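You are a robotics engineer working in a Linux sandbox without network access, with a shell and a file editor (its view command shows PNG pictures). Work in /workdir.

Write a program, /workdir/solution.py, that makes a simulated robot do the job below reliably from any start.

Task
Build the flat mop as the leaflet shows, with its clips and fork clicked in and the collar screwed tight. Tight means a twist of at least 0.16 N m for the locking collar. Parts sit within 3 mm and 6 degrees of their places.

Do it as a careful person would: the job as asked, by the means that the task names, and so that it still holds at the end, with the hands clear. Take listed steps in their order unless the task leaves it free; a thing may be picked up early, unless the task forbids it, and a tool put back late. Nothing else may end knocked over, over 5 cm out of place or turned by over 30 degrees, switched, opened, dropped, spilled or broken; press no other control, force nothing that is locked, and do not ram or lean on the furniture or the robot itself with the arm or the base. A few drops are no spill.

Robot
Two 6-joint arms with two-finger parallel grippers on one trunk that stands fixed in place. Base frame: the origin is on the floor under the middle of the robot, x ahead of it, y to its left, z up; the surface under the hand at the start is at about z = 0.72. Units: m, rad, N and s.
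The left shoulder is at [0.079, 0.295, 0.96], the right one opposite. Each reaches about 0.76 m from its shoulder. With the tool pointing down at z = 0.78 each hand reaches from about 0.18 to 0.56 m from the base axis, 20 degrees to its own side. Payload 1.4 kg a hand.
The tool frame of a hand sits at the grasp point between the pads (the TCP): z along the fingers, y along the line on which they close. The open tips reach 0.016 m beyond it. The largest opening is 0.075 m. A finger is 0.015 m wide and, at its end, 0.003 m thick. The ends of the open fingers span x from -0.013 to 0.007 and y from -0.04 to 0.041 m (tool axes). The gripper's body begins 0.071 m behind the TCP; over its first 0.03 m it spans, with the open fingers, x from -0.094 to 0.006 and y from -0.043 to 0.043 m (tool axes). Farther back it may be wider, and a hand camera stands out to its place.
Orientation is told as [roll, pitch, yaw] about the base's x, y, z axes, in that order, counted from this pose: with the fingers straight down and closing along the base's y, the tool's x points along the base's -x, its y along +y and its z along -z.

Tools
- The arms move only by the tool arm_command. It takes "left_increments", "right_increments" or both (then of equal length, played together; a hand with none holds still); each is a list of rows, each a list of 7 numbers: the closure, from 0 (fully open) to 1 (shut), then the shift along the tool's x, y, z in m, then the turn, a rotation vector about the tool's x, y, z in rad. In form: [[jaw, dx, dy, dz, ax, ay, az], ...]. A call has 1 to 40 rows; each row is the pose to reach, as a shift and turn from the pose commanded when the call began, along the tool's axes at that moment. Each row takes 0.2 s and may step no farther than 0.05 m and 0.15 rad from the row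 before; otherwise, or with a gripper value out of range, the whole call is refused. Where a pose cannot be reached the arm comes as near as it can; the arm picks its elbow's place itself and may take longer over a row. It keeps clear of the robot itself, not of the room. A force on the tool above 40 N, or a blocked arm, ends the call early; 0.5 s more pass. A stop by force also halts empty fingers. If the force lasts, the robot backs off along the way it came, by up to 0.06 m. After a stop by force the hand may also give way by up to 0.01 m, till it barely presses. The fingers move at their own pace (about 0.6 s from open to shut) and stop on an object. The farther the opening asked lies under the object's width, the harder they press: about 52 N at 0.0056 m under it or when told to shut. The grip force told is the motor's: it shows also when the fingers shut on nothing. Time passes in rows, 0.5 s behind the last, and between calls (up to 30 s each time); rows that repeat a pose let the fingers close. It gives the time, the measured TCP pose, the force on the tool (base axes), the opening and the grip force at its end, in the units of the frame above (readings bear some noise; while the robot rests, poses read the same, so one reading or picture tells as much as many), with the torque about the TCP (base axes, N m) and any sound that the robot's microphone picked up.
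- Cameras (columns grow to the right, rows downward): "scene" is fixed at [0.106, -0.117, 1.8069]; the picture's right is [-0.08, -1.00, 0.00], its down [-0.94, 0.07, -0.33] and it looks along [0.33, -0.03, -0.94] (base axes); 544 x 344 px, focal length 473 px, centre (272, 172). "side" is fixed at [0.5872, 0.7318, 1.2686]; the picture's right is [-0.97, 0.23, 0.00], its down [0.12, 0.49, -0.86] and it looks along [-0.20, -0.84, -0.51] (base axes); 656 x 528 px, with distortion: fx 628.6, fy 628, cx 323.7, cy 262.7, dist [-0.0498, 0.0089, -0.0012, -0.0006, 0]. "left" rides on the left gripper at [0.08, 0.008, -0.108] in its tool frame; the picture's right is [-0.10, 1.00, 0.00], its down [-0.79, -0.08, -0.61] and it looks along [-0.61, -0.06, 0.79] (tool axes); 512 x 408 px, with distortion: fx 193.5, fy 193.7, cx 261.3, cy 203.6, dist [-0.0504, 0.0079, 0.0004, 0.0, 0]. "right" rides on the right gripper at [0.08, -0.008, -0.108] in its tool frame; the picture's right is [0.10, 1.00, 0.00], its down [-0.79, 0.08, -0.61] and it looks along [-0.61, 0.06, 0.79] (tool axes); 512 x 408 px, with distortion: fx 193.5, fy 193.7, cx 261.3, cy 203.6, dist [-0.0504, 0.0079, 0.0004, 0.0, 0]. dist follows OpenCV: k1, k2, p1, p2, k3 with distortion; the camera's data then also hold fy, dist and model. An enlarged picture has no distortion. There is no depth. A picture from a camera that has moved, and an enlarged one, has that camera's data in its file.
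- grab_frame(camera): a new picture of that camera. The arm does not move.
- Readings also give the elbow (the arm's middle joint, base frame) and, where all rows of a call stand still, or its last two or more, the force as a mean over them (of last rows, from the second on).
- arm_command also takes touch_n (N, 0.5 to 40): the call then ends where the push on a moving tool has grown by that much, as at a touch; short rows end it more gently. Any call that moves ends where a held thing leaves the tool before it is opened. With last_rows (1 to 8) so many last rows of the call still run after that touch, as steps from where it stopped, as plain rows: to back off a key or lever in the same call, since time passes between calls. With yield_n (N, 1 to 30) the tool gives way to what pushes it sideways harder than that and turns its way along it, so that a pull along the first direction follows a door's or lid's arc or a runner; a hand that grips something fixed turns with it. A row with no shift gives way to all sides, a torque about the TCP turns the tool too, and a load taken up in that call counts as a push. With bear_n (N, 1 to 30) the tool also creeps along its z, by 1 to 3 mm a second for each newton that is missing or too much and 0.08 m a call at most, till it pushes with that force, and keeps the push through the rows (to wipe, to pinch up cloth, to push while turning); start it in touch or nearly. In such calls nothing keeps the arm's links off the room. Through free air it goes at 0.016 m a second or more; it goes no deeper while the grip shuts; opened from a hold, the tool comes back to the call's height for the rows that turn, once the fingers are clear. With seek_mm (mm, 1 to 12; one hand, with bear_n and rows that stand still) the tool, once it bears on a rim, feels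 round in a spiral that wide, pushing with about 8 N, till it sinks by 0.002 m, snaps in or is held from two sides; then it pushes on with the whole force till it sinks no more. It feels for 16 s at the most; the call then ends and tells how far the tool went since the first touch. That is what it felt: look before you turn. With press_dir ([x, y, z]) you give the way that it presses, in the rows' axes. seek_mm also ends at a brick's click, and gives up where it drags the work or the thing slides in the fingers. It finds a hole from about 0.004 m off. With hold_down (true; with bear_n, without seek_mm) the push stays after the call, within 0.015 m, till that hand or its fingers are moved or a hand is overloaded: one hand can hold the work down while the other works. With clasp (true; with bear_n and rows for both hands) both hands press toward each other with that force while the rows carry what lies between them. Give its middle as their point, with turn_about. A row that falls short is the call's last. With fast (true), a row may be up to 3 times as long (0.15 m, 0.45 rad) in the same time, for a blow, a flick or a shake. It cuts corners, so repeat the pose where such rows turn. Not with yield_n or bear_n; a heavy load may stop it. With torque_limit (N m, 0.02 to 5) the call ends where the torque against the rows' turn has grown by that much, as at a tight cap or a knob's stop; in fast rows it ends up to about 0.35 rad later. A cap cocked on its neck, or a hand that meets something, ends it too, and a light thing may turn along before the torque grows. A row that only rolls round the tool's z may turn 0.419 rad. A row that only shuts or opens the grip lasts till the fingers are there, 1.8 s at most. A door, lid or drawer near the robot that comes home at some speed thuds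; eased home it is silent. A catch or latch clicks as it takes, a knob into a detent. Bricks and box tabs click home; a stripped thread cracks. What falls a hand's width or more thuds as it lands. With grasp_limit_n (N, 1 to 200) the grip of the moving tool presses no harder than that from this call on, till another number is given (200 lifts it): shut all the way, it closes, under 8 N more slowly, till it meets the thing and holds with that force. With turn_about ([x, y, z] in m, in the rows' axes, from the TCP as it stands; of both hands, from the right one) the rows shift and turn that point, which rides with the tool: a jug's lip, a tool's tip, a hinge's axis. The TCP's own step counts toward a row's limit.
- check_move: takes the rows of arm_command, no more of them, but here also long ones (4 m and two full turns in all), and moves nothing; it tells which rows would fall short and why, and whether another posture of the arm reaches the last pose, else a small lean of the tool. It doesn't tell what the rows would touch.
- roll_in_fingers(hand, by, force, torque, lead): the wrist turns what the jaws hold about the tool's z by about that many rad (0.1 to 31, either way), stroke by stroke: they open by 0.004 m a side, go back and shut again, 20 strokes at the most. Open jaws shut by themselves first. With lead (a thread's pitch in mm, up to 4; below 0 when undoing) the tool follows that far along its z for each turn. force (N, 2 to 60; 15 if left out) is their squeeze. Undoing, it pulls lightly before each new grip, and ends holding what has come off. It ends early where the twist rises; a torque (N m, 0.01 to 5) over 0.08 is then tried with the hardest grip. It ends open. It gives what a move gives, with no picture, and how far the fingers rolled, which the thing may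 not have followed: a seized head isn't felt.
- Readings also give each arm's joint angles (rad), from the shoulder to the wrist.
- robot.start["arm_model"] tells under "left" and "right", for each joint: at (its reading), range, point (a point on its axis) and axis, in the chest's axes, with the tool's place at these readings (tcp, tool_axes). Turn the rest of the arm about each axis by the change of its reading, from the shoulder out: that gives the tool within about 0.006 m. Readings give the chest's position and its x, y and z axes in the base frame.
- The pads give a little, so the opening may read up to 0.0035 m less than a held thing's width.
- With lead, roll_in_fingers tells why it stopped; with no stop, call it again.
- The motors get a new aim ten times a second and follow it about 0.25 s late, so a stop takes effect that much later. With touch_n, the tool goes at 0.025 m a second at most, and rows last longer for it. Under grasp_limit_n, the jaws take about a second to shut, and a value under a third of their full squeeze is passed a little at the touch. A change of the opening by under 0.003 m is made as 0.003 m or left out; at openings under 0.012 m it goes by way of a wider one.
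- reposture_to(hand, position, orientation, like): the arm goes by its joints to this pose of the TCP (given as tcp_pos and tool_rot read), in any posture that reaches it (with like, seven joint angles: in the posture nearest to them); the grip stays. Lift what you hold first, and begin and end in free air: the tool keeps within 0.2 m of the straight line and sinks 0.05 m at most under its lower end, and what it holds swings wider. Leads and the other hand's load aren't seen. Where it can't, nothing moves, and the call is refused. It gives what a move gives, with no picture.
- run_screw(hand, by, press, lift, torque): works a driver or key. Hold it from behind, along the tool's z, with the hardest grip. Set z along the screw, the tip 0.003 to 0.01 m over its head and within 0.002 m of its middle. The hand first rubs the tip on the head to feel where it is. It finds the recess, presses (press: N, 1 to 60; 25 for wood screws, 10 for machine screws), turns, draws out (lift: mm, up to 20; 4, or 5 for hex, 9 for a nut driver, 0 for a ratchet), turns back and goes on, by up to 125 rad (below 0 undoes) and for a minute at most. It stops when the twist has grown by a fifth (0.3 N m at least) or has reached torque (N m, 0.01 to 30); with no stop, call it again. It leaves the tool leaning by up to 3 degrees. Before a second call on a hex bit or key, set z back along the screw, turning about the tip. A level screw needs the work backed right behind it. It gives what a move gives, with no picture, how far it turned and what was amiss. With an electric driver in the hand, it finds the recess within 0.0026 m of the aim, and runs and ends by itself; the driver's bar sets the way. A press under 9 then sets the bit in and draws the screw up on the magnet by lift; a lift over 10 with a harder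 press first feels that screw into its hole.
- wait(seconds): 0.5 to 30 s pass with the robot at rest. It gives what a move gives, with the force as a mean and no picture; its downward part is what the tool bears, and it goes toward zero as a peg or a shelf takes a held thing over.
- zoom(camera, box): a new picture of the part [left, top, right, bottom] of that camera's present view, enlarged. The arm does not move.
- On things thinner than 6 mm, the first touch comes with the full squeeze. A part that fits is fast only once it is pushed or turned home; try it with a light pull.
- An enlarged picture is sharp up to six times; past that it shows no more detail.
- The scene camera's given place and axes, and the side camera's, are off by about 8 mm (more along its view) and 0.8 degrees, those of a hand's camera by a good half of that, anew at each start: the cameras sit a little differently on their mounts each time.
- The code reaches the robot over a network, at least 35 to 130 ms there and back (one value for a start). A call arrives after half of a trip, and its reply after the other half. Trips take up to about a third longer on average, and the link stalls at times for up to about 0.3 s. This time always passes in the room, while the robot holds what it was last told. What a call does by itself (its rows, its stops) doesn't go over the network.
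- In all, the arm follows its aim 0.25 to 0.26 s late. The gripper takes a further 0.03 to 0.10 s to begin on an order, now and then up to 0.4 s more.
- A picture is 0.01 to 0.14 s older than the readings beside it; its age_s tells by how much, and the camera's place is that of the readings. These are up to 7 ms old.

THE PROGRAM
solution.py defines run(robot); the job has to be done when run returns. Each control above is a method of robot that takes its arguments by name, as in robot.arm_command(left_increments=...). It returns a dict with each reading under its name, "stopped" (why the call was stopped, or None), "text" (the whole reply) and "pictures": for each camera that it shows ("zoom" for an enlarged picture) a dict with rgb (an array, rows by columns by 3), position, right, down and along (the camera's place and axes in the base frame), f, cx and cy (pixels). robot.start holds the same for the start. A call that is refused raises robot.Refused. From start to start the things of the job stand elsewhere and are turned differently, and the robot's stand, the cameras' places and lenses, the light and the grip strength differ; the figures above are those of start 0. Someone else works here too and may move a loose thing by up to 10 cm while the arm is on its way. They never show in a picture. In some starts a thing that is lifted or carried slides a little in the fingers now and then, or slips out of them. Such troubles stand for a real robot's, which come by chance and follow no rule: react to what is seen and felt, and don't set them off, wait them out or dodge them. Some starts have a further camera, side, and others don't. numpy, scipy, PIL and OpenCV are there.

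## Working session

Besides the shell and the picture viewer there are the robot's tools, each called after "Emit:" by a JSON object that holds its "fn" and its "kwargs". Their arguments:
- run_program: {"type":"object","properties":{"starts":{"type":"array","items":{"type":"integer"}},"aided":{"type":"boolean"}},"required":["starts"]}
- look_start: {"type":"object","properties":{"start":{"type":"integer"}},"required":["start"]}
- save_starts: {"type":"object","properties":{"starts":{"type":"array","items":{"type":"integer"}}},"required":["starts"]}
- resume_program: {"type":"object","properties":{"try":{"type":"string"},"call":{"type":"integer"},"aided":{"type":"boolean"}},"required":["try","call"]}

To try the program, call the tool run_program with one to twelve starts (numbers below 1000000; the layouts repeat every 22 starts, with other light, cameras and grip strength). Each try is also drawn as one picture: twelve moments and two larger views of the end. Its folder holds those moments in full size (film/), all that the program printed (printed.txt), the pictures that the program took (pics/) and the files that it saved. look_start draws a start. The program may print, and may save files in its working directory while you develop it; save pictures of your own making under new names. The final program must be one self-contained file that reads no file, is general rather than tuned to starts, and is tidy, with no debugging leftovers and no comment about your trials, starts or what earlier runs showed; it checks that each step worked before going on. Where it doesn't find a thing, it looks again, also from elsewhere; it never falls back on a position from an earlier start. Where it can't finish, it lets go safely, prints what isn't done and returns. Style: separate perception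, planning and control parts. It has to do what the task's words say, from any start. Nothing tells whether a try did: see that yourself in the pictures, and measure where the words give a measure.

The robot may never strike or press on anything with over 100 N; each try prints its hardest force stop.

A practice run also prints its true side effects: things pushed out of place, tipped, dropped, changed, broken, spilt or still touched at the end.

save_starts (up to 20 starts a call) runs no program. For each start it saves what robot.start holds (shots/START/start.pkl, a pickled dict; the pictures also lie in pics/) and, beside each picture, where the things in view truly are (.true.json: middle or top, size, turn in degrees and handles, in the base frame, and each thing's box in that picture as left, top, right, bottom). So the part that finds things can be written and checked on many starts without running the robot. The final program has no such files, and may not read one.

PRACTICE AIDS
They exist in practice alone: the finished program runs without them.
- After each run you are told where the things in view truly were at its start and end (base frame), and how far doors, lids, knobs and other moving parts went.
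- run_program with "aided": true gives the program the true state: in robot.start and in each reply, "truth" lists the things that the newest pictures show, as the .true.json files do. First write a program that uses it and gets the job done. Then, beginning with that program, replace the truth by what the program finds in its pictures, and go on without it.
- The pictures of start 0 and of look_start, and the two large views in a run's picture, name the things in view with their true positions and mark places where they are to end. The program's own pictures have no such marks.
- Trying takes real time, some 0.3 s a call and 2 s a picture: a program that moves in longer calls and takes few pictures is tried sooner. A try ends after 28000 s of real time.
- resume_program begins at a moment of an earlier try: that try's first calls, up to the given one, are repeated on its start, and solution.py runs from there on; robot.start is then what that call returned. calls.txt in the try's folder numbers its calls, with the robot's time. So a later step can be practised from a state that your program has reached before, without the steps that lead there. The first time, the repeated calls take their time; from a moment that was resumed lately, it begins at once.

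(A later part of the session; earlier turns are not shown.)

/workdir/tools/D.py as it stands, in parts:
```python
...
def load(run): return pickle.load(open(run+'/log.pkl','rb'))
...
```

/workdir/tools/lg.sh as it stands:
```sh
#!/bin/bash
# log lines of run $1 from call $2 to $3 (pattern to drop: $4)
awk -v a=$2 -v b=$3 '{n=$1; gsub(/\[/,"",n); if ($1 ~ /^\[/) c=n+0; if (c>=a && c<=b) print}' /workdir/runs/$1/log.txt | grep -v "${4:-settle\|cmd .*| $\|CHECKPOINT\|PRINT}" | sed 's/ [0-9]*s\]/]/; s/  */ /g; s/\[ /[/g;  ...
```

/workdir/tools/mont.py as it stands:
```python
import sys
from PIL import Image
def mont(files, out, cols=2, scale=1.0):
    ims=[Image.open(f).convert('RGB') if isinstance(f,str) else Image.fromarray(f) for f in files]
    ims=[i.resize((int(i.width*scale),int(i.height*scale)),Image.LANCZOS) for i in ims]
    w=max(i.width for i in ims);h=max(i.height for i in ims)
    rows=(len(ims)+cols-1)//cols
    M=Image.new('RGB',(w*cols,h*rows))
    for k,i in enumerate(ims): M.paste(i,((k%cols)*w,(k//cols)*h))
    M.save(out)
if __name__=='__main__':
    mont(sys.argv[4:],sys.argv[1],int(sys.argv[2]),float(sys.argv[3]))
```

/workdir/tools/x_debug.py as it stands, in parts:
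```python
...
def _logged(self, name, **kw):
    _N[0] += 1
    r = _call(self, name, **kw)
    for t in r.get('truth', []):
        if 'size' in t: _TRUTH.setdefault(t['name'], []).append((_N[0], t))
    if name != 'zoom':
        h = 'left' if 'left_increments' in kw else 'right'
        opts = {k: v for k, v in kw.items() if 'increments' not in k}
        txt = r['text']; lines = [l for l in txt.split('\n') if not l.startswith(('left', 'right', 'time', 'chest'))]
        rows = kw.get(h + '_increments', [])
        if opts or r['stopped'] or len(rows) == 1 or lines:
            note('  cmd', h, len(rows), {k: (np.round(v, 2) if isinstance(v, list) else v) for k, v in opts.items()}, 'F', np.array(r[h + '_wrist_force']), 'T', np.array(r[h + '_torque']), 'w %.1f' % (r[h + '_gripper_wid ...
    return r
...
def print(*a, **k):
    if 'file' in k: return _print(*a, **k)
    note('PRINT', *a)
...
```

```bash
cd /workdir; tools/lg.sh 025_start1 1 300 "settle\|cmd .*| $\|CHECKPOINT\|PRINT\|  plate\|PRESS\|pick miss\|search" 150 | head -120
```

```text
[8] fingertips 0.99 0.65 n126 
[9] fingertips 0.99 0.79 n126 
[47] found tube 0.650 [0.42 -0.32 0.83] err [-9.4 -1. -2.6] true [0.426, -0.32, 0.834] yaw -110.0 tilt 0
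[47] found clip 0.728 [0.51 -0.09 0.73] err [-8. 0.5 -0.7] true [0.517, -0.094, 0.73] yaw -105.0 tilt 0
[47] found clip 0.721 [0.58 -0.14 0.73] err [-7.8 0.8 -0.8] true [0.587, -0.136, 0.73] yaw 141.0 tilt 0
[47] found clip 0.714 [0.57 -0.03 0.73] err [-7.8 0.6 -0.7] true [0.58, -0.03, 0.73] yaw 121.0 tilt 0
[47] found clip 0.613 [0.39 0.24 0.73] err [-8.4 1.2 -0.8] true [0.4, 0.238, 0.73] yaw 35.0 tilt 0
[47] found collar 0.645 [0.55 -0.29 0.73] err [-7.5 -1.9 -2.] true [0.562, -0.285, 0.733] yaw -62.0 tilt 0
[47] found pin 0.810 [0.45 -0.41 0.73] err [-8.3 -1.6 -0.3] true [0.461, -0.404, 0.728] yaw -160.0 tilt 0
[47] found fork 0.621 [0.57 0.17 0.73] err [-7.7 1.2 -1.3] true [0.578, 0.166, 0.736] yaw 140.0 tilt 90
[47] found socket 0.685 [0.45 -0.09 0.76] err [-9.2 1.5 -0.8] true [0.461, -0.096, 0.759] yaw -173.0 tilt 0
[47] found stand 0.740 [0.42 -0.32 0.74] err [-9. -1.1 -2.6] true [0.426, -0.32, 0.745] yaw -110.0 tilt 0
[47] found leaflet 0.751 [0.79 -0.42 0.83] 
[47] wall -0.669
[47] plan r7,r7 cost 0.322 at [0.51 -0.09 0.75]
[51] thing 0.91 0.97 n76 clip err [-7.4 -1.8 0.] true [0.517, -0.094, 0.73] yaw -105.0 tilt 0 yaw 2.7
[56] slid? 0.898 0.897 [-0.71 0.15 0.46] -0.631
[56] load 0.95 0.91 n55 [-0.25 0.08 -0.25 -0.17 -0.09 0.02] err [-8.1 -2.4 0.7] true [0.515, -0.095, 0.751] yaw -104.0 tilt 1
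[56] plan r7 cost 0.235 at [0.29 0.04 0.76]
[60] slid? 0.667 0.684 [-1.17 0.24 1.25] -1.070
[60] load 0.72 0.88 n55 [-0.22 0.07 -0.19 -0.06 -0.08 0.01] err [-8.9 -0.3 -0.8] true [0.301, 0.043, 0.76] yaw 76.0 tilt 1
[61] line 0 [0.85 -1.81 8.63] [-0.23 0.59 -0.]
[65] slid? 0.692 0.701 [-0.97 0.2 0.95] -1.123
[65] load 0.75 0.88 n55 [-0.28 0.06 -0.11 -0.07 -0.09 0.01] err [-7.9 0.4 -0.1] true [0.3, 0.041, 0.752] yaw 76.0 tilt 1
[66] line 1 [-0.23 -0.05 1.55] [-0.76 -0.39 0.]
[67] IN clip entered 7.806 of 12.000 [0.3 0.4 -4.6]
[67] LACK 1.194 [0.3 0.4 -4.6]
[70] cmd right 5 {} F [-0.8 -0.8 16.4] T [0.01 0.02 -0.02] w 26.2 | heard: snap
[75] SEATED clip [0.13 -0.19 0.63 0.34 0.63 0.03] 0.793 err [-9. 0.4 -0.4] true [0.301, 0.041, 0.739] yaw 76.0 tilt 0
[75] plan r-7,r-7 cost 0.795 at [0.58 -0.13 0.75]
[79] thing 0.87 0.97 n68 clip err [-3.1 -0.3 -0.5] true [0.587, -0.136, 0.73] yaw 141.0 tilt 0 yaw -13.4
[85] slid? 0.773 0.772 [-0.6 0.19 0.] -0.173
[85] load 0.81 0.92 n60 [-0.48 0.15 -0.21 -0.06 0.13 -0.01] err [-2.5 0.7 -1.5] true [0.585, -0.137, 0.757] yaw 140.0 tilt 1
[85] plan r-7 cost 0.172 at [0.29 -0. 0.76]
[88] slid? 0.574 0.611 [-0.71 0.18 0.23] -0.517
[88] load 0.60 0.93 n60 [-0.5 0.15 -0.14 -0.06 0.11 -0.01] err [-9.6 -0.9 -2.1] true [0.304, -0.002, 0.762] yaw 94.0 tilt 1
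[89] line 0 [3.77 0.56 8.45] [-0.26 0.84 -0.]
[93] slid? 0.623 0.596 [-0.67 0.16 0.15] -0.553
[93] load 0.64 0.94 n60 [-0.42 0.11 -0.29 -0.05 0.11 -0.01] err [-9.3 -1.4 -3.5] true [0.303, -0.005, 0.755] yaw 94.0 tilt 0
[94] line 1 [0.39 -0.08 -0.16] [-0.18 0.1 0.]
[95] IN clip entered 9.592 of 12.000 [1.1 0.7 -2.]
[95] LACK -0.592 [1.1 0.7 -2.]
[98] cmd right 4 {} F [1.2 0.2 16.7] T [-0.24 0.01 0.01] w 26.2 | heard: snap
[103] SEATED clip [0.41 -0.26 0.78 0.57 0.02 -0.] 0.476 err [-12.1 -0.6 -0.4] true [0.304, -0.005, 0.74] yaw 94.0 tilt 0
[103] plan r-18,r-18 cost 1.415 at [0.57 -0.03 0.75]
[107] thing 1.00 0.96 n64 clip err [-4.6 -0.6 -0.7] true [0.58, -0.03, 0.73] yaw 121.0 tilt 0 yaw -6.3
[113] slid? 0.698 0.762 [-1.51 0.3 3.95] 0.427
[113] load 0.77 0.84 n61 [0.87 -0.09 -0.33 0.09 -0.07 0.03] err [-0.2 3.3 2.9] true [0.575, -0.035, 0.754] yaw 120.0 tilt 0
[113] plan r-18,l0,l0 cost 2.777 at [0.29 -0.1 0.75]
[116] slid? 0.653 0.651 [-0.34 0.15 2.19] 2.676
[116] load 0.72 0.86 n62 [-0.62 0.07 2.55 0.13 0.22 0.05] err [-12. -0.6 -1.6] true [0.303, -0.101, 0.75] yaw -25.0 tilt 1
[118] down [-1.1 -0.93 -1.93] [0.8 0.3 -1.6]
[122] thing 0.99 0.96 n64 clip err [-12.1 -1. -0.6] true [0.301, -0.105, 0.73] yaw -25.0 tilt 0 yaw 1.6
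[122] plan l0,l0 cost 0.169 at [0.29 -0.11 0.75]
[127] thing 0.90 0.95 n80 clip err [-10.2 0.3 0.4] true [0.301, -0.105, 0.73] yaw -25.0 tilt 0 yaw 6.4
[134] slid? 0.720 0.795 [-2.9 -0.15 1.81] -0.573
[134] load 0.80 0.83 n57 [-1.97 -0.09 0.3 0.03 0.16 0.] err [-9.2 1.6 -0.2] true [0.3, -0.103, 0.752] yaw -25.0 tilt 1
[134] plan l0 cost 0.253 at [0.48 0.05 0.76]
[138] slid? 0.671 0.539 [-2.95 -0.21 5.47] -24.847
[138] load 0.70 0.93 n57 [-1.65 -0.06 -0.15 -0. 0.22 0.] err [-9.8 0.2 -0.3] true [0.49, 0.053, 0.762] yaw 173.0 tilt 1
[139] line 0 [0.72 -0.48 10.06] [0.52 0.33 0.]
[146] slid? 0.662 0.547 [2.24 0.06 0.3] -42.268
[146] load 0.68 0.95 n57 [-1.59 -0.02 -0.25 -0.09 0.2 0.] err [-11.2 -0.5 -0.5] true [0.491, 0.053, 0.751] yaw 173.0 tilt 0
[147] line 1 [0.58 0.05 -1.54] [0.3 -0.2 -0.]
[148] IN clip entered 8.740 of 12.000 [0.5 -0.1 -1.6]
[148] LACK 0.260 [0.5 -0.1 -1.6]
[150] cmd left 5 {} F [0.8 -0.7 13.5] T [-0.13 0.17 -0.01] w 26.2 | heard: snap
[155] SEATED clip [0.04 0.05 0.56 -0.67 0.48 -0.08] 0.485 err [-10.5 1.4 0.4] true [0.491, 0.053, 0.739] yaw 173.0 tilt 0
[155] plan l-3,l-3 cost 0.332 at [0.39 0.24 0.75]
[160] thing 0.92 0.96 n79 clip err [-8.1 3.5 -0.1] true [0.4, 0.238, 0.73] yaw 35.0 tilt 0 yaw -12.8
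[165] slid? 0.734 0.798 [-2.19 -0.16 3.2] -0.715
[165] load 0.79 0.87 n59 [-1.33 -0.1 1.67 0.05 0.19 0.01] err [-8.1 5.7 -1.5] true [0.397, 0.238, 0.754] yaw 35.0 tilt 0
[165] plan l-3 cost 0.160 at [0.48 0.01 0.76]
[170] slid? 0.723 0.613 [-2.95 0.1 4.23] -1.195
[170] load 0.74 0.95 n59 [-0.84 0.03 0.8 -0.09 0.23 -0.01] err [-10.9 -1.2 -0.5] true [0.498, 0.011, 0.764] yaw 169.0 tilt 0
[171] line 0 [-5.46 -0.22 11.52] [1.27 0.09 0.]
[176] slid? 0.692 0.652 [-2.77 0.07 4.] -0.834
[176] load 0.71 0.96 n59 [-1.06 0.04 1.2 -0.05 0.23 -0.] err [-8.1 0.3 1.7] true [0.491, 0.006, 0.751] yaw 169.0 tilt 1
[177] line 1 [0.07 0.58 1.11] [-0.1 0.18 0.]
[178] IN clip entered 8.590 of 12.000 [2.6 -1.5 -1.6]
[178] LACK 0.410 [2.6 -1.5 -1.6]
[181] cmd left 5 {} F [-2.5 1.5 17.6] T [-0.27 -0.06 -0.1] w 26.2 | heard: snap
[186] SEATED clip [-0.05 -0.03 0.37 -0.5 0.53 0.] 0.564 err [-11.7 -0.2 0.4] true [0.494, 0.007, 0.739] yaw 169.0 tilt 0
[186] plan l-10,l-11,l-41,l48 cost 5.721 at [0.57 0.17 0.75]
[190] thing 0.88 0.93 n159 fork err [-8.7 2.4 0.7] true [0.578, 0.166, 0.736] yaw 140.0 tilt 90 yaw 139.9
[195] slid? 0.758 0.826 [-0.6 0.01 -0.01] 1.603
[195] load 0.82 0.87 n125 [-0.53 0.05 -0.03 -0.11 0.92 0.09] err [-8.4 2.2 0.9] true [0.574, 0.169, 0.759] yaw 140.0 tilt 90
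[195] plan l-10,l-41,l48 cost 5.629 at [0.35 0.27 0.74]
[198] slid? 0.775 0.776 [-0.65 0.02 0.2] 0.581
[198] load 0.91 0.75 n125 [-0.91 0.02 0.37 0.02 -0.34 -0.02] err [-8.8 5.5 -1.3] true [0.357, 0.266, 0.756] yaw 0.0 tilt 91
[200] down [0.29 0.27 -1.64] [1. -1.2 -1.9]
[204] thing 0.92 0.90 n156 fork err [-8.5 6.1 -1.3] true [0.359, 0.265, 0.736] yaw 0.0 tilt 90 yaw -179.3
[204] plan l-37,l52 cost 3.189 at [0.35 0.26 0.74]
[209] thing 0.92 0.67 n155 fork err [-11.3 3.1 -1.6] true [0.359, 0.265, 0.736] yaw 0.0 tilt 90 yaw -179.5
[215] slid? 0.544 0.559 [-0.24 -0.02 0.25] 0.833
[215] load 0.88 0.36 n94 [-0.23 0. 0.22 0.1 0.6 0.2] err [-11.5 2.1 -2.4] true [0.359, 0.267, 0.763] yaw 0.0 tilt 90
[215] plan l53 cost 2.840 at [0.39 0.03 0.76]
[218] slid? 0.863 0.876 [-0.73 0.02 0.32] 2.220
[218] load 0.98 0.80 n94 [-0.13 0.04 -0.02 0.04 0.65 0.24] err [-10.1 0.1 0.7] true [0.398, 0.025, 0.771] yaw 4.0 tilt 1
[219] line 0 [1.24 0.45 6.93] [-0.57 0.1 -0.23]
[226] slid? 0.921 0.924 [-0.91 -0.03 0.62] 2.245
[226] load 1.00 0.87 n92 [-0.91 -0.02 0.52 0.11 1.68 0.22] err [-10.6 -1. 1.5] true [0.397, 0.024, 0.764] yaw 4.0 tilt 1
[227] line 1 [-0. -1.59 0.89] [-1.03 -0.09 0.05]
[231] slid? 0.917 0.918 [-0.93 -0.03 0.61] 2.174
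[231] load 1.00 0.86 n92 [-0.89 -0.02 0.47 0.06 1.66 0.22] err [-10.6 -0.7 0.6] true [0.397, 0.026, 0.763] yaw 4.0 tilt 0
[232] line 2 [0.67 0.96 -0.6] [-0.35 0. 0.31]
[238] slid? 0.894 0.892 [-0.89 -0.03 0.6] 2.141
[238] load 1.00 0.82 n92 [-0.87 -0.02 0.5 0.1 1.64 0.23] err [-10.7 -0.9 0.8] true [0.397, 0.026, 0.763] yaw 4.0 tilt 1
[239] line 3 [0.47 0.02 -0.59] [0.31 0.03 0.06]
[240] IN fork entered 7.574 of 12.000 [1.8 -3. -3.8]
[240] LACK 1.426 [1.8 -3. -3.8]
[243] cmd left 6 {} F [0. -0.1 17.2] T [0.17 0.3 -0.12] w 42.8 | heard: snap
[248] SEATED fork [-0.05 -1.2 0.11 -0.25 -0.18 -0.05] 0.838 err [-9.7 2.8 0.7] true [0.397, 0.024, 0.751] yaw 4.0 tilt 0
[248] plan r0,r0 cost 0.001 at [0.45 -0.09 0.78]
[253] thing 0.89 0.82 n183 socket err [-8.5 -0.7 -1.6] true [0.461, -0.096, 0.759] yaw -173.0 tilt 0 yaw -173.4
[253] plan r0,r0 cost 0.000 at [0.45 -0.1 0.78]
[257] thing 0.97 0.87 n184 socket err [-9.5 -0.5 -1.2] true [0.461, -0.096, 0.759] yaw -173.0 tilt 0 yaw 5.8
[262] slid? 0.931 0.939 [0.86 0.19 -0.22] -0.129
[262] load 0.95 0.96 n180 [0.83 0.21 -0.17 -0.39 -0.09 -0.12] err [-9.9 -0.4 0.6] true [0.459, -0.097, 0.779] yaw -173.0 tilt 1
[262] plan r0 cost 0.000 at [0.39 0.03 0.8]
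```

```bash
cd /workdir; tools/lg.sh 025_start1 280 296 "" 160; echo; tools/lg.sh 025_start6 300 352 "settle\|cmd .*| $\|CHECKPOINT\|PRINT\|slid?\|  plate" 150
```

```text
[280] SEATED socket [-0.02 0.16 -0.56 0.3 0.14 0.85] 0.930 err [-11. 0.9 0.4] true [0.398, 0.024, 0.783] yaw -175.0 tilt 0
[280] plan r0,r0 cost 0.316 at [0.43 -0.41 0.74]
[284] thing 0.85 0.94 n117 pin err [-10.8 -1.7 -0.2] true [0.461, -0.404, 0.728] yaw -160.0 tilt 0 yaw 19.9
[287] pick miss [-0.54 -0.07 -0.3]
[290] slid? 0.891 0.903 [-0.27 0.12 0.13] -0.467
[290] load 0.91 0.96 n81 [-0.09 0.08 -0.2 0.04 -0.27 -0.37] err [-11.2 -1.7 -0.2] true [0.458, -0.403, 0.751] yaw -159.0 tilt 1
[290] plan r0 cost 0.314 at [0.35 0.02 0.77]
[293] slid? 0.922 0.928 [-0.23 0.11 0.02] -0.322
[293] load 0.96 0.93 n81 [-0.05 0.07 -0.28 0.09 -0.15 0.14] err [-10.8 -1. 0.1] true [0.332, 0.022, 0.762] yaw -176.0 tilt 1
[294] plate 0.72 0.83 n220 err [-11.3 -0.6 0.3] true [0.397, 0.024, 0.729] yaw 4.0 tilt 0 yaw 3.8
[294] line 0 [-4.05 1.61 0.2] [-0.03 0.19 0.71]
[294] TROUBLE the pin has slid too far in the fingers

[302] SEATED fork [-0.05 -0.68 -0.09 -1.2 -0.03 -0.04] 0.856 err [-3.2 0.5 0.4] true [0.38, -0.114, 0.751] yaw -86.0 tilt 0
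[302] plan r23,r22 cost 1.286 at [0.62 -0.19 0.78]
[306] thing 0.94 0.37 n168 socket err [-3.1 2.6 1.4] true [0.628, -0.184, 0.759] yaw 112.0 tilt 0 yaw 114.9
[306] plan r26,r26 cost 1.355 at [0.62 -0.18 0.78]
[310] thing 0.88 0.41 n168 socket err [-3.4 2.4 1.7] true [0.628, -0.184, 0.759] yaw 112.0 tilt 0 yaw -63.5
[314] pick miss [0.5 2.45 0.28]
[317] load 0.87 0.32 n145 [0.53 0.11 -1.88 0.55 -0.28 0.15] err [-3.7 0.9 3.2] true [0.624, -0.182, 0.778] yaw 112.0 tilt 1
[317] plan r26 cost 0.725 at [0.37 -0.11 0.8]
[320] load 0.90 0.66 n146 [0.61 0.09 -2. 0.42 -0.33 0.04] err [-4.2 0.4 -0.3] true [0.38, -0.114, 0.823] yaw 89.0 tilt 0
[321] line 0 [1.11 1.75 6.82] [0.09 0.29 -0.27]
[326] load 0.86 0.64 n146 [0.65 0.1 -2.13 0.28 -0.48 0.06] err [-4. 0.1 0.6] true [0.382, -0.115, 0.815] yaw 89.0 tilt 0
[327] line 1 [-0.05 -0.28 -0.22] [-0.22 0.15 -0.09]
[328] IN socket entered 7.604 of 12.000 [1. -0.5 -1.7]
[329] LACK 4.750 [1.2 0.9 -8.5]
[330] LACK 4.750 [1.9 0.8 -5.] []
[335] SEATED socket [0.41 0.51 -0.26 -0.04 0.19 0.12] 0.065 err [70.9 3. 39.5] true [0.306, -0.116, 0.743] yaw 89.0 tilt 104
[335] plan r22,r22 cost 1.533 at [0.61 -0.25 0.74]
[339] thing 0.95 0.94 n106 pin err [-0.9 -4.3 1.1] true [0.631, -0.264, 0.728] yaw 134.0 tilt 0 yaw -46.3
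[343] pick miss [1.1 -0.7 -0.27]
[346] load 0.93 0.72 n74 [0.84 0.18 -2.12 0.11 -0.36 -0.02] err [-1.4 -3. 3.1] true [0.627, -0.264, 0.748] yaw 134.0 tilt 1
[346] plan r22 cost 0.504 at [0.38 -0.15 0.77]
[350] load 0.95 0.88 n73 [0.31 0.17 -1.16 0.16 -0.58 -0.07] err [-3.5 2.9 -0.2] true [0.381, -0.183, 0.758] yaw -86.0 tilt 1
[351] line 0 [-6.69 3.52 -4.21] [0.22 -0.37 0.15]
[351] TROUBLE the pin has slid too far in the fingers
```

```bash
cd /workdir; tools/lg.sh 025_start6 318 335 "slid?\|CHECKP" 150; cd runs/025_start6; ls fit_32* fit_33*; python ../../tools/mont.py ../../view/a.png 2 1 fit_326_load.jpg fit_327_plate.jpg fit_334_plate.jpg fit_335_seated.jpg; grep -A3 "^32[89]\|^330" calls.txt | cut -c1-200 | head
```

```text
[319] settle [-0.88 0.02 0.86]
[320] load 0.90 0.66 n146 [0.61 0.09 -2. 0.42 -0.33 0.04] err [-4.2 0.4 -0.3] true [0.38, -0.114, 0.823] yaw 89.0 tilt 0
[321] plate 0.76 0.93 n395 err [-2.4 -0.4 0.1] true [0.38, -0.114, 0.729] yaw 94.0 tilt 0 yaw 93.3
[321] line 0 [1.11 1.75 6.82] [0.09 0.29 -0.27]
[322] settle [-0.44 -0.18 -0.83]
[323] settle [0.05 1.68 1.05]
[324] settle [-0.28 0.63 -0.24]
[325] settle [0.33 -0.21 -0.34]
[326] load 0.86 0.64 n146 [0.65 0.1 -2.13 0.28 -0.48 0.06] err [-4. 0.1 0.6] true [0.382, -0.115, 0.815] yaw 89.0 tilt 0
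[327] plate 0.79 0.93 n348 err [-2.3 -0.5 0.1] true [0.38, -0.114, 0.729] yaw 94.0 tilt 0 yaw 93.3
[327] line 1 [-0.05 -0.28 -0.22] [-0.22 0.15 -0.09]
[328] IN socket entered 7.604 of 12.000 [1. -0.5 -1.7]
[329] LACK 4.750 [1.2 0.9 -8.5]
[330] LACK 4.750 [1.9 0.8 -5.] []
[332] cmd right 1 {} F [0.3 -0.4 0.] T [-0.01 0.01 0.] w 47.8 | 
[334] plate 0.58 0.73 n230 err [-3. 1.1 0.2] true [0.38, -0.114, 0.729] yaw 94.0 tilt 0 yaw 93.6
[335] SEATED socket [0.41 0.51 -0.26 -0.04 0.19 0.12] 0.065 err [70.9 3. 39.5] true [0.306, -0.116, 0.743] yaw 89.0 tilt 104
[335] plan r22,r22 cost 1.533 at [0.61 -0.25 0.74]
fit_320_load.jpg
fit_321_plate.jpg
fit_326_load.jpg
fit_327_plate.jpg
fit_334_plate.jpg
fit_335_seated.jpg
fit_339_thing.jpg
328 551.9 s arm_command
329 554.5 s arm_command
330 556.0 s arm_command
331 557.6 s arm_command
332 558.6 s arm_command
333 561.2 s arm_command
```

View /workdir/view/a.png

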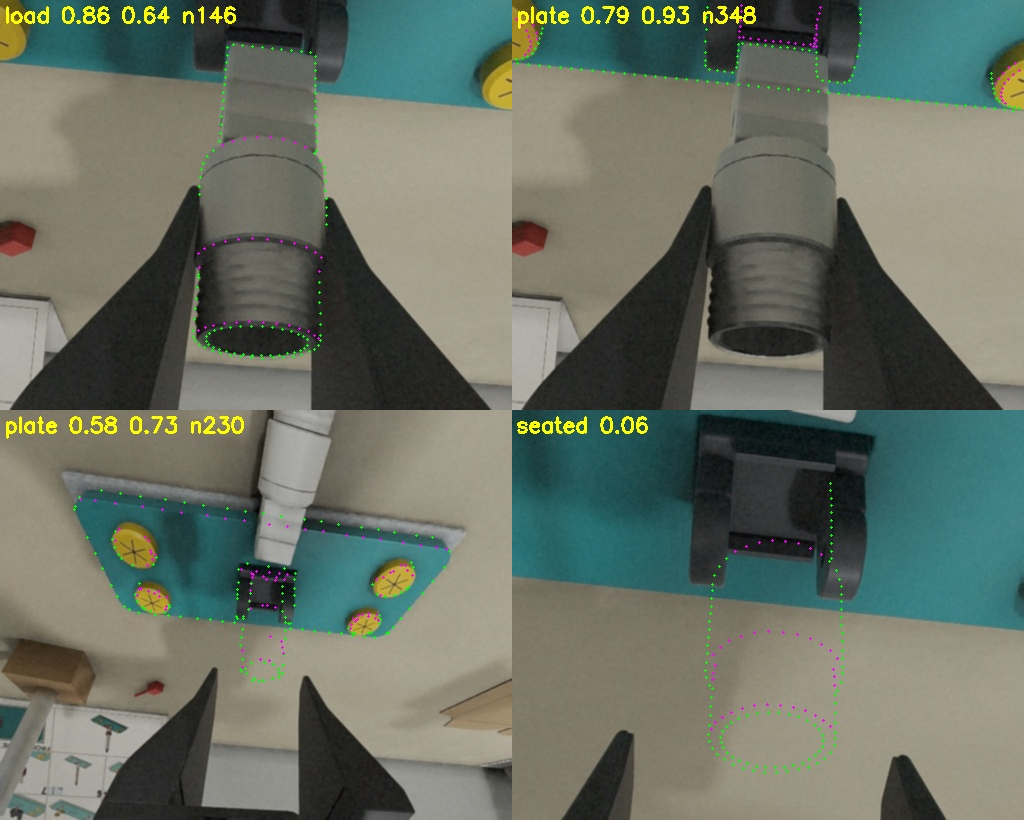

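```bash
cd /workdir; for k in socket pin tube collar fork; do echo "-- $k"; for d in runs/025_*; do grep -h "IN $k\|SEATED $k\|LACK\|nudged\|hop\|pushed" $d/log.txt | awk -v k="$k" -v d=${d##*start} '$3=="IN"{on=($4==k)} on&&$3=="IN"{printf " in%.1f/%d",$6,$8} on&&$3=="nudged"{printf " n%.1f",$4} on&&$3=="hop"{printf " HOP"} on&&$3=="LACK"{printf " L%.1f",$4} $3=="SEATED"&&$4==k{s=$0; sub(/.*SEATED [a-z]* /,"",s); sub(/ err.*/,"",s); gsub(/  */," ",s); printf " %s", s; on=0} BEGIN{printf "%s:",d} END{print ""}'; done; done; echo; for d in runs/025_*; do grep -h "IN clip\|nudged\|hop\|snap\|pushed\|SEATED fork" $d/log.txt | awk '/SEATED/{exit} $3=="IN"{printf " | in%.1f",$6} $3=="nudged"{printf " n%.1f",$4} $3=="hop"{printf " HOP"} /heard/{printf " snap"} $3=="pushed"{printf " THUMB"} END{print ""}'; done
```

```text
-- socket
1: in12.1/12 L-0.4 L-1.5 [-0.02 0.16 -0.56 0.3 0.14 0.85] 0.930
2:
3: in11.7/12 L-1.4 L-1.9 [-0.35 -1.08 0.71 -0.47 -0.46 -2.24] 0.814
4:
5: in12.4/12 L0.6 L-0.3 [-0.57 -1.27 1.14 -0.34 -0.37 -0.12] 0.740
6: in7.6/12 L4.8 L4.8 [ 0.41 0.51 -0.26 -0.04 0.19 0.12] 0.065
-- pin
1:
2:
3: in12.8/12 L-0.8 L-1.6 [-0.95 0.33 -1.42 -1.64 -1.1 0.35] 0.654
4:
5: in2.1/12 HOP in1.2/12 HOP in12.7/12 L0.7 L-0.6 [-0.76 0.1 -1.06 6.66 -0.23 1.04] 0.833 [-1.2 -0.27 -0.26 -0.78 -0.04 0.65] 0.885
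6: in11.8/12 L-0.2 L-1.5 [ 1.4 -0.07 -0.25 3.16 0.09 0.57] 0.683
-- tube
1:
2:
3: in13.2/12 L0.4 L-0.5 [-0.07 -0.24 0.64 -0.14 0.02 0. ] 0.706
4:
5: in11.9/12 L0.2 L-0.9 [-0.34 -0.28 0.78 -0.06 -0.11 -0. ] 0.757
6: in12.1/12 L-1.4 L-14.4 [ 0.33 -0.38 -1.04 -0.01 -0.2 0. ] 0.183
-- collar
1:
2:
3: in15.2/15 in29.4/30 in41.0/41 in43.6/53 n44.6 HOP in15.1/15 in30.3/30 in41.6/41 in51.6/53 L19.6 L7.8 [-0.24 -0.62 7.63 -0.24 -0.73 -0.13] 0.796
4:
5:
6:
-- fork
1: in7.6/12 L1.4 [-0.05 -1.2 0.11 -0.25 -0.18 -0.05] 0.838
2:
3: in7.8/12 L1.2 [-0.02 -0.46 0.3 -0.54 -0.09 0.16] 0.791
4:
5: in7.7/12 L1.3 [-0.1 -0.63 -0.46 -0.27 -0.13 0.65] 0.857
6: in7.2/12 L1.8 [-0.05 -0.68 -0.09 -1.2 -0.03 -0.04] 0.856

 | in7.8 snap | in9.6 snap | in8.7 snap | in8.6 snap snap
 | in8.8 THUMB snap | in8.1 snap | in7.0 snap | in11.0 snap
 | in8.1 snap | in2.6 n9.2 snap | in1.7 n9.1 snap | in7.6 THUMB snap snap
 | in2.0 n8.1 snap | in9.5 snap THUMB snap | in1.9 n1.0 HOP | in1.7 n1.0 HOP | in8.5 snap
 | in8.4 THUMB snap | in2.1 n8.2 snap | in8.3 THUMB snap | in7.8 snap snap
 | in3.9 n8.8 THUMB snap | in8.8 snap | in7.9 snap | in8.5 snap snap
```

```bash
cd /workdir; tools/lg.sh 025_start4 112 145 "settle\|cmd .*| $\|CHECKPOINT\|PRINT\|slid?\|  plate\|found\|search" 260; tools/lg.sh 025_start4 270 290 "CHECKPOINT\|PRINT\|slid?\|  plate\|search\|found [^c]" 160;  python tools/mont.py view/a.png 1 0.8 runs/025_start4/film.png
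```

```text
[112] cmd left 8 {} F [-3.2 1.7 0.8] T [-0.02 -0.03 -0.01] w 48.0 | head pan, tilt: [-0.077, 1.042]
[113] thing 0.73 0.96 n87 clip err [0.2 -0.8 -1.] true [0.68, 0.001, 0.73] yaw -25.0 tilt 0 yaw 5.2
[114] cmd left 8 {} F [-3.1 2.1 1.5] T [0.01 -0.03 -0.04] w 48.0 | head pan, tilt: [-0.077, 1.042]
[115] cmd left 8 {} F [-2.4 1.7 2.2] T [-0.02 -0.05 0.01] w 48.0 | head pan, tilt: [-0.077, 1.042]
[116] cmd left 8 {} F [-10.1 4.9 2.] T [-0.03 0. -0.01] w 48.0 | head pan, tilt: [-0.077, 1.042]
[117] cmd left 12 {} F [2.5 -1.2 -1.8] T [0.03 0.03 0.02] w 48.0 | head pan, tilt: [-0.077, 1.042] / stops so far: 1, the hardest at 40 N / stopped in row 11 (left hand): the force on the tool passed its limit at 40 N (the readings are from after the stop); th
[118] cmd left 4 {} F [-2.4 1.7 -1.] T [-0.02 -0.02 0.] w 48.0 | head pan, tilt: [-0.077, 1.042] / stops so far: 1, the hardest at 40 N
[119] cmd left 1 {} F [-2.3 0.9 -1.3] T [0.01 -0.02 0.] w 48.0 | head pan, tilt: [-0.077, 1.042] / stops so far: 1, the hardest at 40 N
[120] cmd left 12 {} F [2.9 -2.1 -0.8] T [0.05 0.04 0.07] w 48.0 | head pan, tilt: [-0.077, 1.042] / stops so far: 1, the hardest at 40 N
[120] TROUBLE the left arm stopped in row 11 (left hand): the force on the tool passed its limit at 40 N (the readings are from after the stop); the commanded pose is now the measured one
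[121] cmd left 18 {} F [0.4 -0.9 0.5] T [-0.02 0.01 0.06] w 48.0 | head pan, tilt: [-0.077, 1.042] / stops so far: 1, the hardest at 40 N
[130] wall -0.360
[130] plan l52,l-37 cost 3.480 at [0.66 0. 0.74]
[131] cmd left 1 {} F [0.4 -1.2 0.1] T [0.02 -0.03 0.05] w 48.0 | head pan, tilt: [-0.077, 1.042] / stops so far: 1, the hardest at 40 N
[132] cmd left 18 {} F [-5. 4.1 -0.5] T [-0.01 -0.01 -0.01] w 48.0 | head pan, tilt: [-0.077, 1.042] / stops so far: 1, the hardest at 40 N
[133] cmd left 8 {} F [-1.8 1.5 0.8] T [-0.05 -0.02 0.01] w 48.0 | head pan, tilt: [-0.077, 1.042] / stops so far: 1, the hardest at 40 N
[134] thing 0.98 0.96 n88 clip err [0.6 6.7 0.3] true [0.68, 0.001, 0.73] yaw -25.0 tilt 0 yaw -7.0
[134] plan l45,l45 cost 4.070 at [0.67 0.01 0.75]
[135] cmd left 1 {} F [-2.5 1.2 1.1] T [-0.02 -0.03 0.04] w 48.0 | head pan, tilt: [-0.077, 1.042] / stops so far: 1, the hardest at 40 N
[136] cmd left 8 {} F [-5.2 3.1 0.1] T [-0.01 -0.05 0.01] w 48.0 | head pan, tilt: [-0.077, 1.042] / stops so far: 1, the hardest at 40 N
[137] cmd left 8 {} F [-1.9 1.5 0.2] T [0. -0.04 0.] w 48.0 | head pan, tilt: [-0.077, 1.042] / stops so far: 1, the hardest at 40 N
[138] thing 0.96 0.97 n88 clip err [-0.6 0.8 -0.3] true [0.68, 0.001, 0.73] yaw -25.0 tilt 0 yaw -79.1
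[139] cmd left 8 {} F [-2.1 1.6 0.7] T [-0.03 -0.03 -0.02] w 48.0 | head pan, tilt: [-0.077, 1.042] / stops so far: 1, the hardest at 40 N
[140] cmd left 13 {} F [-12.5 6.7 4.2] T [0.03 -0.03 0.03] w 48.0 | head pan, tilt: [-0.077, 1.042] / stops so far: 1, the hardest at 40 N
[140] pick miss [11.84 -8.49 26.31]
[141] cmd left 6 {} F [5.9 -2.1 -0.4] T [0.03 0.02 -0.04] w 48.0 | head pan, tilt: [-0.077, 1.042] / stops so far: 1, the hardest at 40 N
[142] cmd left 1 {} F [6.1 -3.2 -0.7] T [0.01 0.06 -0.05] w 48.0 | head pan, tilt: [-0.077, 1.042] / stops so far: 1, the hardest at 40 N
[143] cmd left 12 {} F [5.9 -3.3 -0.8] T [-0.02 0.01 -0.02] w 48.0 | head pan, tilt: [-0.077, 1.042] / stops so far: 1, the hardest at 40 N
[143] TROUBLE the fingers met something on the way to the clip
[144] cmd left 18 {} F [-0.3 -0.8 1.6] T [-0.03 -0.02 0.05] w 48.0 | head pan, tilt: [-0.077, 1.042] / stops so far: 1, the hardest at 40 N
[270] cmd left 4 {} F [0. -0.7 -0.9] T [0.04 -0.01 0.01] w 26.2 | head pan, tilt: [-0.077, 1.042] / stops so far: 1, the hardest at 40 N
[270] hop [1.4 0.]
[271] cmd left 8 {} F [0.6 -0.3 0.1] T [-0.02 0.04 -0.03] w 26.2 | head pan, tilt: [-0.077, 1.042] / stops so far: 1, the hardest at 40 N
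[271] settle [0.32 1.25 -1.19]
[272] cmd left 8 {} F [-1.2 0.1 0.9] T [0.02 0.04 -0.04] w 26.2 | head pan, tilt: [-0.077, 1.042] / stops so far: 1, the hardest at 40 N
[272] settle [-0.25 0.15 -1.11]
[273] cmd left 7 {} F [-1. 0.6 7.4] T [0.09 0.08 0.02] w 26.2 | head pan, tilt: [-0.077, 1.042] / stops so far: 1, the hardest at 40 N
[273] IN clip entered 1.696 of 12.000 [1. -0.6 -7.4]
[274] cmd left 4 {} F [1.1 -1.3 1.8] T [0.05 0.01 0.04] w 26.2 | head pan, tilt: [-0.077, 1.042] / stops so far: 1, the hardest at 40 N
[274] nudged 1.012 [-1.1 1.3 -1.8]
[275] cmd left 4 {} F [1.7 -1.2 -1.2] T [0.04 0.01 -0.04] w 26.2 | head pan, tilt: [-0.077, 1.042] / stops so far: 1, the hardest at 40 N
[276] cmd left 4 {} F [0.5 0.6 -0.5] T [0.03 0. -0.03] w 26.2 | head pan, tilt: [-0.077, 1.042] / stops so far: 1, the hardest at 40 N
[276] hop [-1.4 0.]
[277] cmd left 8 {} F [0.9 0.5 1.] T [0. 0.03 -0.03] w 26.2 | head pan, tilt: [-0.077, 1.042] / stops so far: 1, the hardest at 40 N
[277] settle [-0.25 0.42 -0.34]
[278] cmd left 7 {} F [0.1 0.9 3.3] T [0. 0.12 0.] w 26.2 | head pan, tilt: [-0.077, 1.042] / stops so far: 1, the hardest at 40 N
[278] IN clip entered 8.532 of 12.000 [-0.1 -0.9 -3.3]
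[278] LACK 0.468 [-0.1 -0.9 -3.3]
[279] cmd left 5 {} F [0.3 -1. 6.5] T [0.01 0.04 0.04] w 26.2 | head pan, tilt: [-0.077, 1.042] / stops so far: 1, the hardest at 40 N
[279] PRESS 9 [348.85 53.25 747.51] [-0.3 1. -6.5] []
[280] cmd left 5 {} F [-0.1 -0.2 10.5] T [0.09 -0.04 0.06] w 26.2 | head pan, tilt: [-0.077, 1.042] / stops so far: 1, the hardest at 40 N
[280] PRESS 14 [347.96 53.55 746.05] [0.1 0.2 -10.5] []
[281] cmd left 5 {} F [-0.3 -1.3 14.4] T [0.08 -0.09 0.] w 26.2 | head pan, tilt: [-0.077, 1.042] / heard: snap / stops so far: 1, the hardest at 40 N
[281] PRESS 18 [347.57 53.11 744.42] [0.3 1.3 -14.4] ['snap']
[282] cmd left 7 {} F [-0.1 -1.2 -0.2] T [-0.05 -0.12 -0.01] w 26.2 | head pan, tilt: [-0.077, 1.042] / stops so far: 1, the hardest at 40 N
[283] cmd left 1 {} F [-0.1 0.4 -0.4] T [0.03 0. 0.02] w 44.3 | head pan, tilt: [-0.077, 1.042] / stops so far: 1, the hardest at 40 N
[284] cmd left 10 {} F [0.4 -0.2 -1.6] T [0. -0.03 0.] w 44.3 | head pan, tilt: [-0.077, 1.042] / stops so far: 1, the hardest at 40 N
[286] SEATED clip [-0.06 0.14 -0.14 0.49 0.47 -0.02] 0.547 err [-7.3 1.9 -0.2] true [0.359, 0.053, 0.74] yaw -23.0 tilt 2
[286] TROUBLE no hand can take the clip
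[287] cmd left 19 {} F [1.3 -0.9 3.] T [0.05 -0.01 -0.01] w 44.3 | head pan, tilt: [-0.077, 1.042] / stops so far: 1, the hardest at 40 N
[288] cmd left 5 {} F [0.7 -0.5 0.8] T [0.02 -0.02 -0.04] w 44.3 | head pan, tilt: [-0.077, 1.042] / stops so far: 1, the hardest at 40 N
```

```bash
cd /workdir; sed -i "s/'time', 'chest'))/'time', 'chest', 'head', 'stops so'))/" tools/x_debug.py; sed -i 's/print}. \/workdir\/runs\/$1\/log.txt |/& sed "s,head pan.*1.042.,,; s,. stops so far: [0-9]*. the hardest at [0-9]* N,," |/' tools/lg.sh; tools/lg.sh 025_start4 1 50 "settle\|cmd\|CHECKP\|search\|  plate\|fingert" 120 | head -16; grep "plan l" runs/025_start4/log.txt | head -4; cd runs/025_start4; ls pics | head -5; python ../../tools/mont.py ../../view/a.png 2 1 $(ls pics/*scene* | head -1) $(ls pics/117_*  | head -3); ls pics/117*
```

```text
[46] found tube 0.650 [0.57 -0.39 0.83] err [-3.2 -0.5 -2.2] true [0.57, -0.392, 0.834] yaw -75.0 tilt 0
[46] found clip 0.758 [0.6 -0.06 0.73] err [-3. -0.4 -0.9] true [0.599, -0.056, 0.73] yaw 176.0 tilt 0
[46] found clip 0.748 [0.68 0. 0.73] err [-2.1 -0.5 -1.3] true [0.68, 0.001, 0.73] yaw -25.0 tilt 0
[46] found clip 0.740 [0.56 -0.21 0.73] err [-3.8 -0.7 -1.] true [0.567, -0.214, 0.73] yaw -41.0 tilt 0
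[46] found clip 0.615 [0.36 0.2 0.73] err [-3.3 0.4 -0.8] true [0.364, 0.199, 0.73] yaw 118.0 tilt 0
[46] found collar 0.895 [0.57 -0.3 0.73] err [-3.1 -0.8 -0.9] true [0.575, -0.298, 0.733] yaw -55.0 tilt 0
[46] found pin 0.844 [0.53 -0.1 0.73] err [-1.8 -0.3 -2.3] true [0.534, -0.099, 0.728] yaw -76.0 tilt 0
[46] found fork 0.859 [0.48 -0.19 0.73] err [-2.9 -0.8 -1.6] true [0.487, -0.194, 0.736] yaw 62.0 tilt 90
[46] found socket 0.863 [0.42 -0.23 0.75] err [-1.4 -1. -4.1] true [0.417, -0.226, 0.759] yaw -175.0 tilt 0
[46] found stand 0.768 [0.57 -0.39 0.74] err [-3. -1.3 -2.2] true [0.57, -0.392, 0.745] yaw -75.0 tilt 0
[46] found leaflet 0.644 [0.74 -0.43 0.84] 
[46] wall -0.360
[46] plan r30,r29 cost 2.089 at [0.59 -0.06 0.75]
[50] thing 0.92 0.93 n85 clip err [-2.1 1.8 -0.8] true [0.599, -0.056, 0.73] yaw 176.0 tilt 0 yaw 6.9
[108 22s] plan l45,l45 cost 4.064 at [0.67 0.   0.74]
[130 35s] plan l52,l-37 cost 3.480 at [0.66 0.   0.74]
[134 36s] plan l45,l45 cost 4.070 at [0.67 0.01 0.75]
[193 52s] plan l45,l45 cost 3.988 at [0.67 0.01 0.74]
000_left.json
000_left.png
000_right.json
000_right.png
000_scene.jsonls: cannot access 'pics/117_*': No such file or directory
Traceback (most recent call last):
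  File "/workdir/runs/025_start4/../../tools/mont.py", line 12, in <module>
    mont(sys.argv[4:],sys.argv[1],int(sys.argv[2]),float(sys.argv[3]))
    ~~~~^^^^^^^^^^^^^^^^^^^^^^^^^^^^^^^^^^^^^^^^^^^^^^^^^^^^^^^^^^^^^^
  File "/workdir/runs/025_start4/../../tools/mont.py", line 4, in mont
    ims=[Image.open(f).convert('RGB') if isinstance(f,str) else Image.fromarray(f) for f in files]
         ~~~~~~~~~~^^^
PIL.UnidentifiedImageError: cannot identify image file 'pics/000_scene.json'
ls: cannot access 'pics/117*': No such file or directory
```

View /workdir/view/a.png

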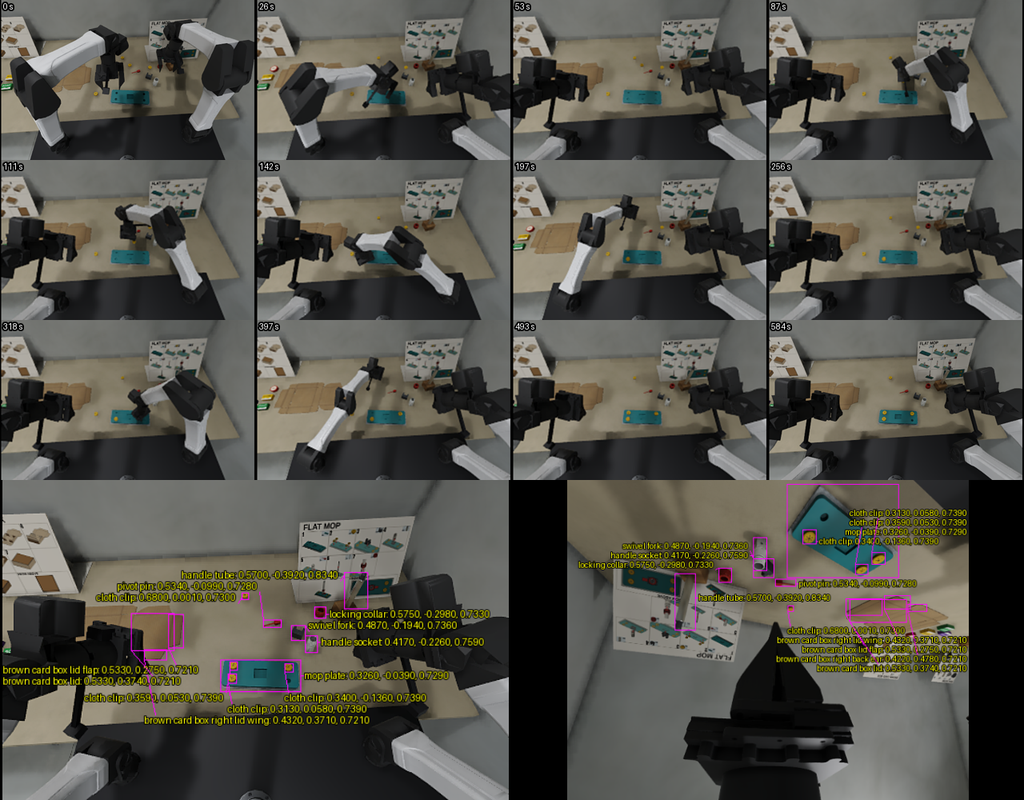

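```bash
cd /workdir; cat > /tmp/a.py <<'E'
import pickle,glob,numpy as np
np.set_printoptions(precision=2,suppress=True)
for n in range(20):
    try: s=pickle.load(open(f'/workdir/shots/{n}/start.pkl','rb'))
    except Exception as e: print(n,e); continue
    p=s['pictures']; c=p['scene']
    print(n,list(p),np.array(c['position']),np.array(c['along']),round(c['f']),c['rgb'].shape[:2],[k for k in s if 'head' in k], np.array(s['chest position']) if 'chest position' in s else '')
E
python /tmp/a.py; grep -c "head pan" runs/025_*/log.txt
```

```text
0 ['scene', 'right', 'left', 'side'] [ 0.11 -0.12  1.81] [ 0.33 -0.03 -0.94] 473 (344, 544) [] [0.   0.   0.96]
1 ['scene', 'right', 'left', 'side'] [ 0.51 -0.07  1.85] [-0.04 -0.16 -0.99] 313 (344, 544) [] [-0.    0.    0.96]
2 ['scene', 'right', 'left', 'side'] [ 0.02 -0.01  1.48] [ 0.49 -0.07 -0.87] 276 (344, 544) ['head pan, tilt'] [-0.   -0.    0.96]
3 ['scene', 'right', 'left', 'side'] [-0.05 -0.26  2.15] [ 0.33  0.05 -0.94] 473 (344, 544) [] [ 0.   -0.    0.96]
4 ['scene', 'right', 'left', 'side'] [ 0.03 -0.01  1.48] [ 0.5  -0.04 -0.86] 249 (344, 544) ['head pan, tilt'] [0.   0.   0.96]
5 ['scene', 'right', 'left', 'side'] [0.63 0.01 1.94] [-0.08 -0.1  -0.99] 473 (344, 544) [] [ 0.   -0.    0.96]
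6 ['scene', 'right', 'left', 'side'] [0.57 0.23 2.15] [-0.07 -0.27 -0.96] 471 (344, 544) [] [ 0.   -0.    0.96]
7 ['scene', 'right', 'left', 'side'] [0.71 0.11 1.83] [-0.24 -0.26 -0.93] 403 (344, 544) [] [ 0.   -0.    0.96]
8 ['scene', 'right', 'left', 'side'] [ 0.32 -0.27  1.94] [ 0.14  0.05 -0.99] 473 (344, 544) [] [-0.   -0.    0.96]
9 ['scene', 'right', 'left', 'side'] [ 0.04 -0.46  2.22] [ 0.26  0.15 -0.95] 473 (344, 544) [] [-0.   -0.    0.96]
10 ['scene', 'right', 'left', 'side'] [ 0.26 -0.26  1.78] [ 0.22  0.03 -0.98] 445 (344, 544) [] [-0.   -0.    0.96]
11 ['scene', 'right', 'left', 'side'] [ 0.03 -0.03  1.49] [ 0.52 -0.23 -0.82] 242 (344, 544) ['head pan, tilt'] [-0.   -0.    0.96]
12 ['scene', 'right', 'left', 'side'] [ 0.25 -0.14  1.78] [ 0.21  0.   -0.98] 350 (344, 544) [] [ 0.   -0.    0.96]
13 ['scene', 'right', 'left', 'side'] [ 0.22 -0.17  1.8 ] [ 0.21 -0.01 -0.98] 463 (344, 544) [] [-0.    0.    0.96]
14 ['scene', 'right', 'left', 'side'] [ 0.13 -0.36  1.81] [ 0.32  0.19 -0.93] 393 (344, 544) [] [ 0.   -0.    0.96]
15 ['scene', 'right', 'left', 'side'] [ 0.19 -0.63  1.81] [ 0.27  0.22 -0.94] 473 (344, 544) [] [0.   0.   0.96]
16 ['scene', 'right', 'left', 'side'] [ 0.74 -0.17  1.82] [-0.27 -0.09 -0.96] 463 (344, 544) [] [ 0.   -0.    0.96]
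17 ['scene', 'right', 'left', 'side'] [ 0.69 -0.25  1.81] [-0.1   0.13 -0.99] 311 (344, 544) [] [0.   0.   0.96]
18 ['scene', 'right', 'left', 'side'] [ 0.31 -0.07  2.21] [ 0.1   0.05 -0.99] 473 (344, 544) [] [-0.    0.    0.96]
19 ['scene', 'right', 'left', 'side'] [ 0.03 -0.24  2.24] [ 0.28  0.11 -0.95] 473 (344, 544) [] [0.   0.   0.96]
runs/025_start1/log.txt:0
runs/025_start2/log.txt:136
runs/025_start3/log.txt:0
runs/025_start4/log.txt:194
runs/025_start5/log.txt:0
runs/025_start6/log.txt:0
```

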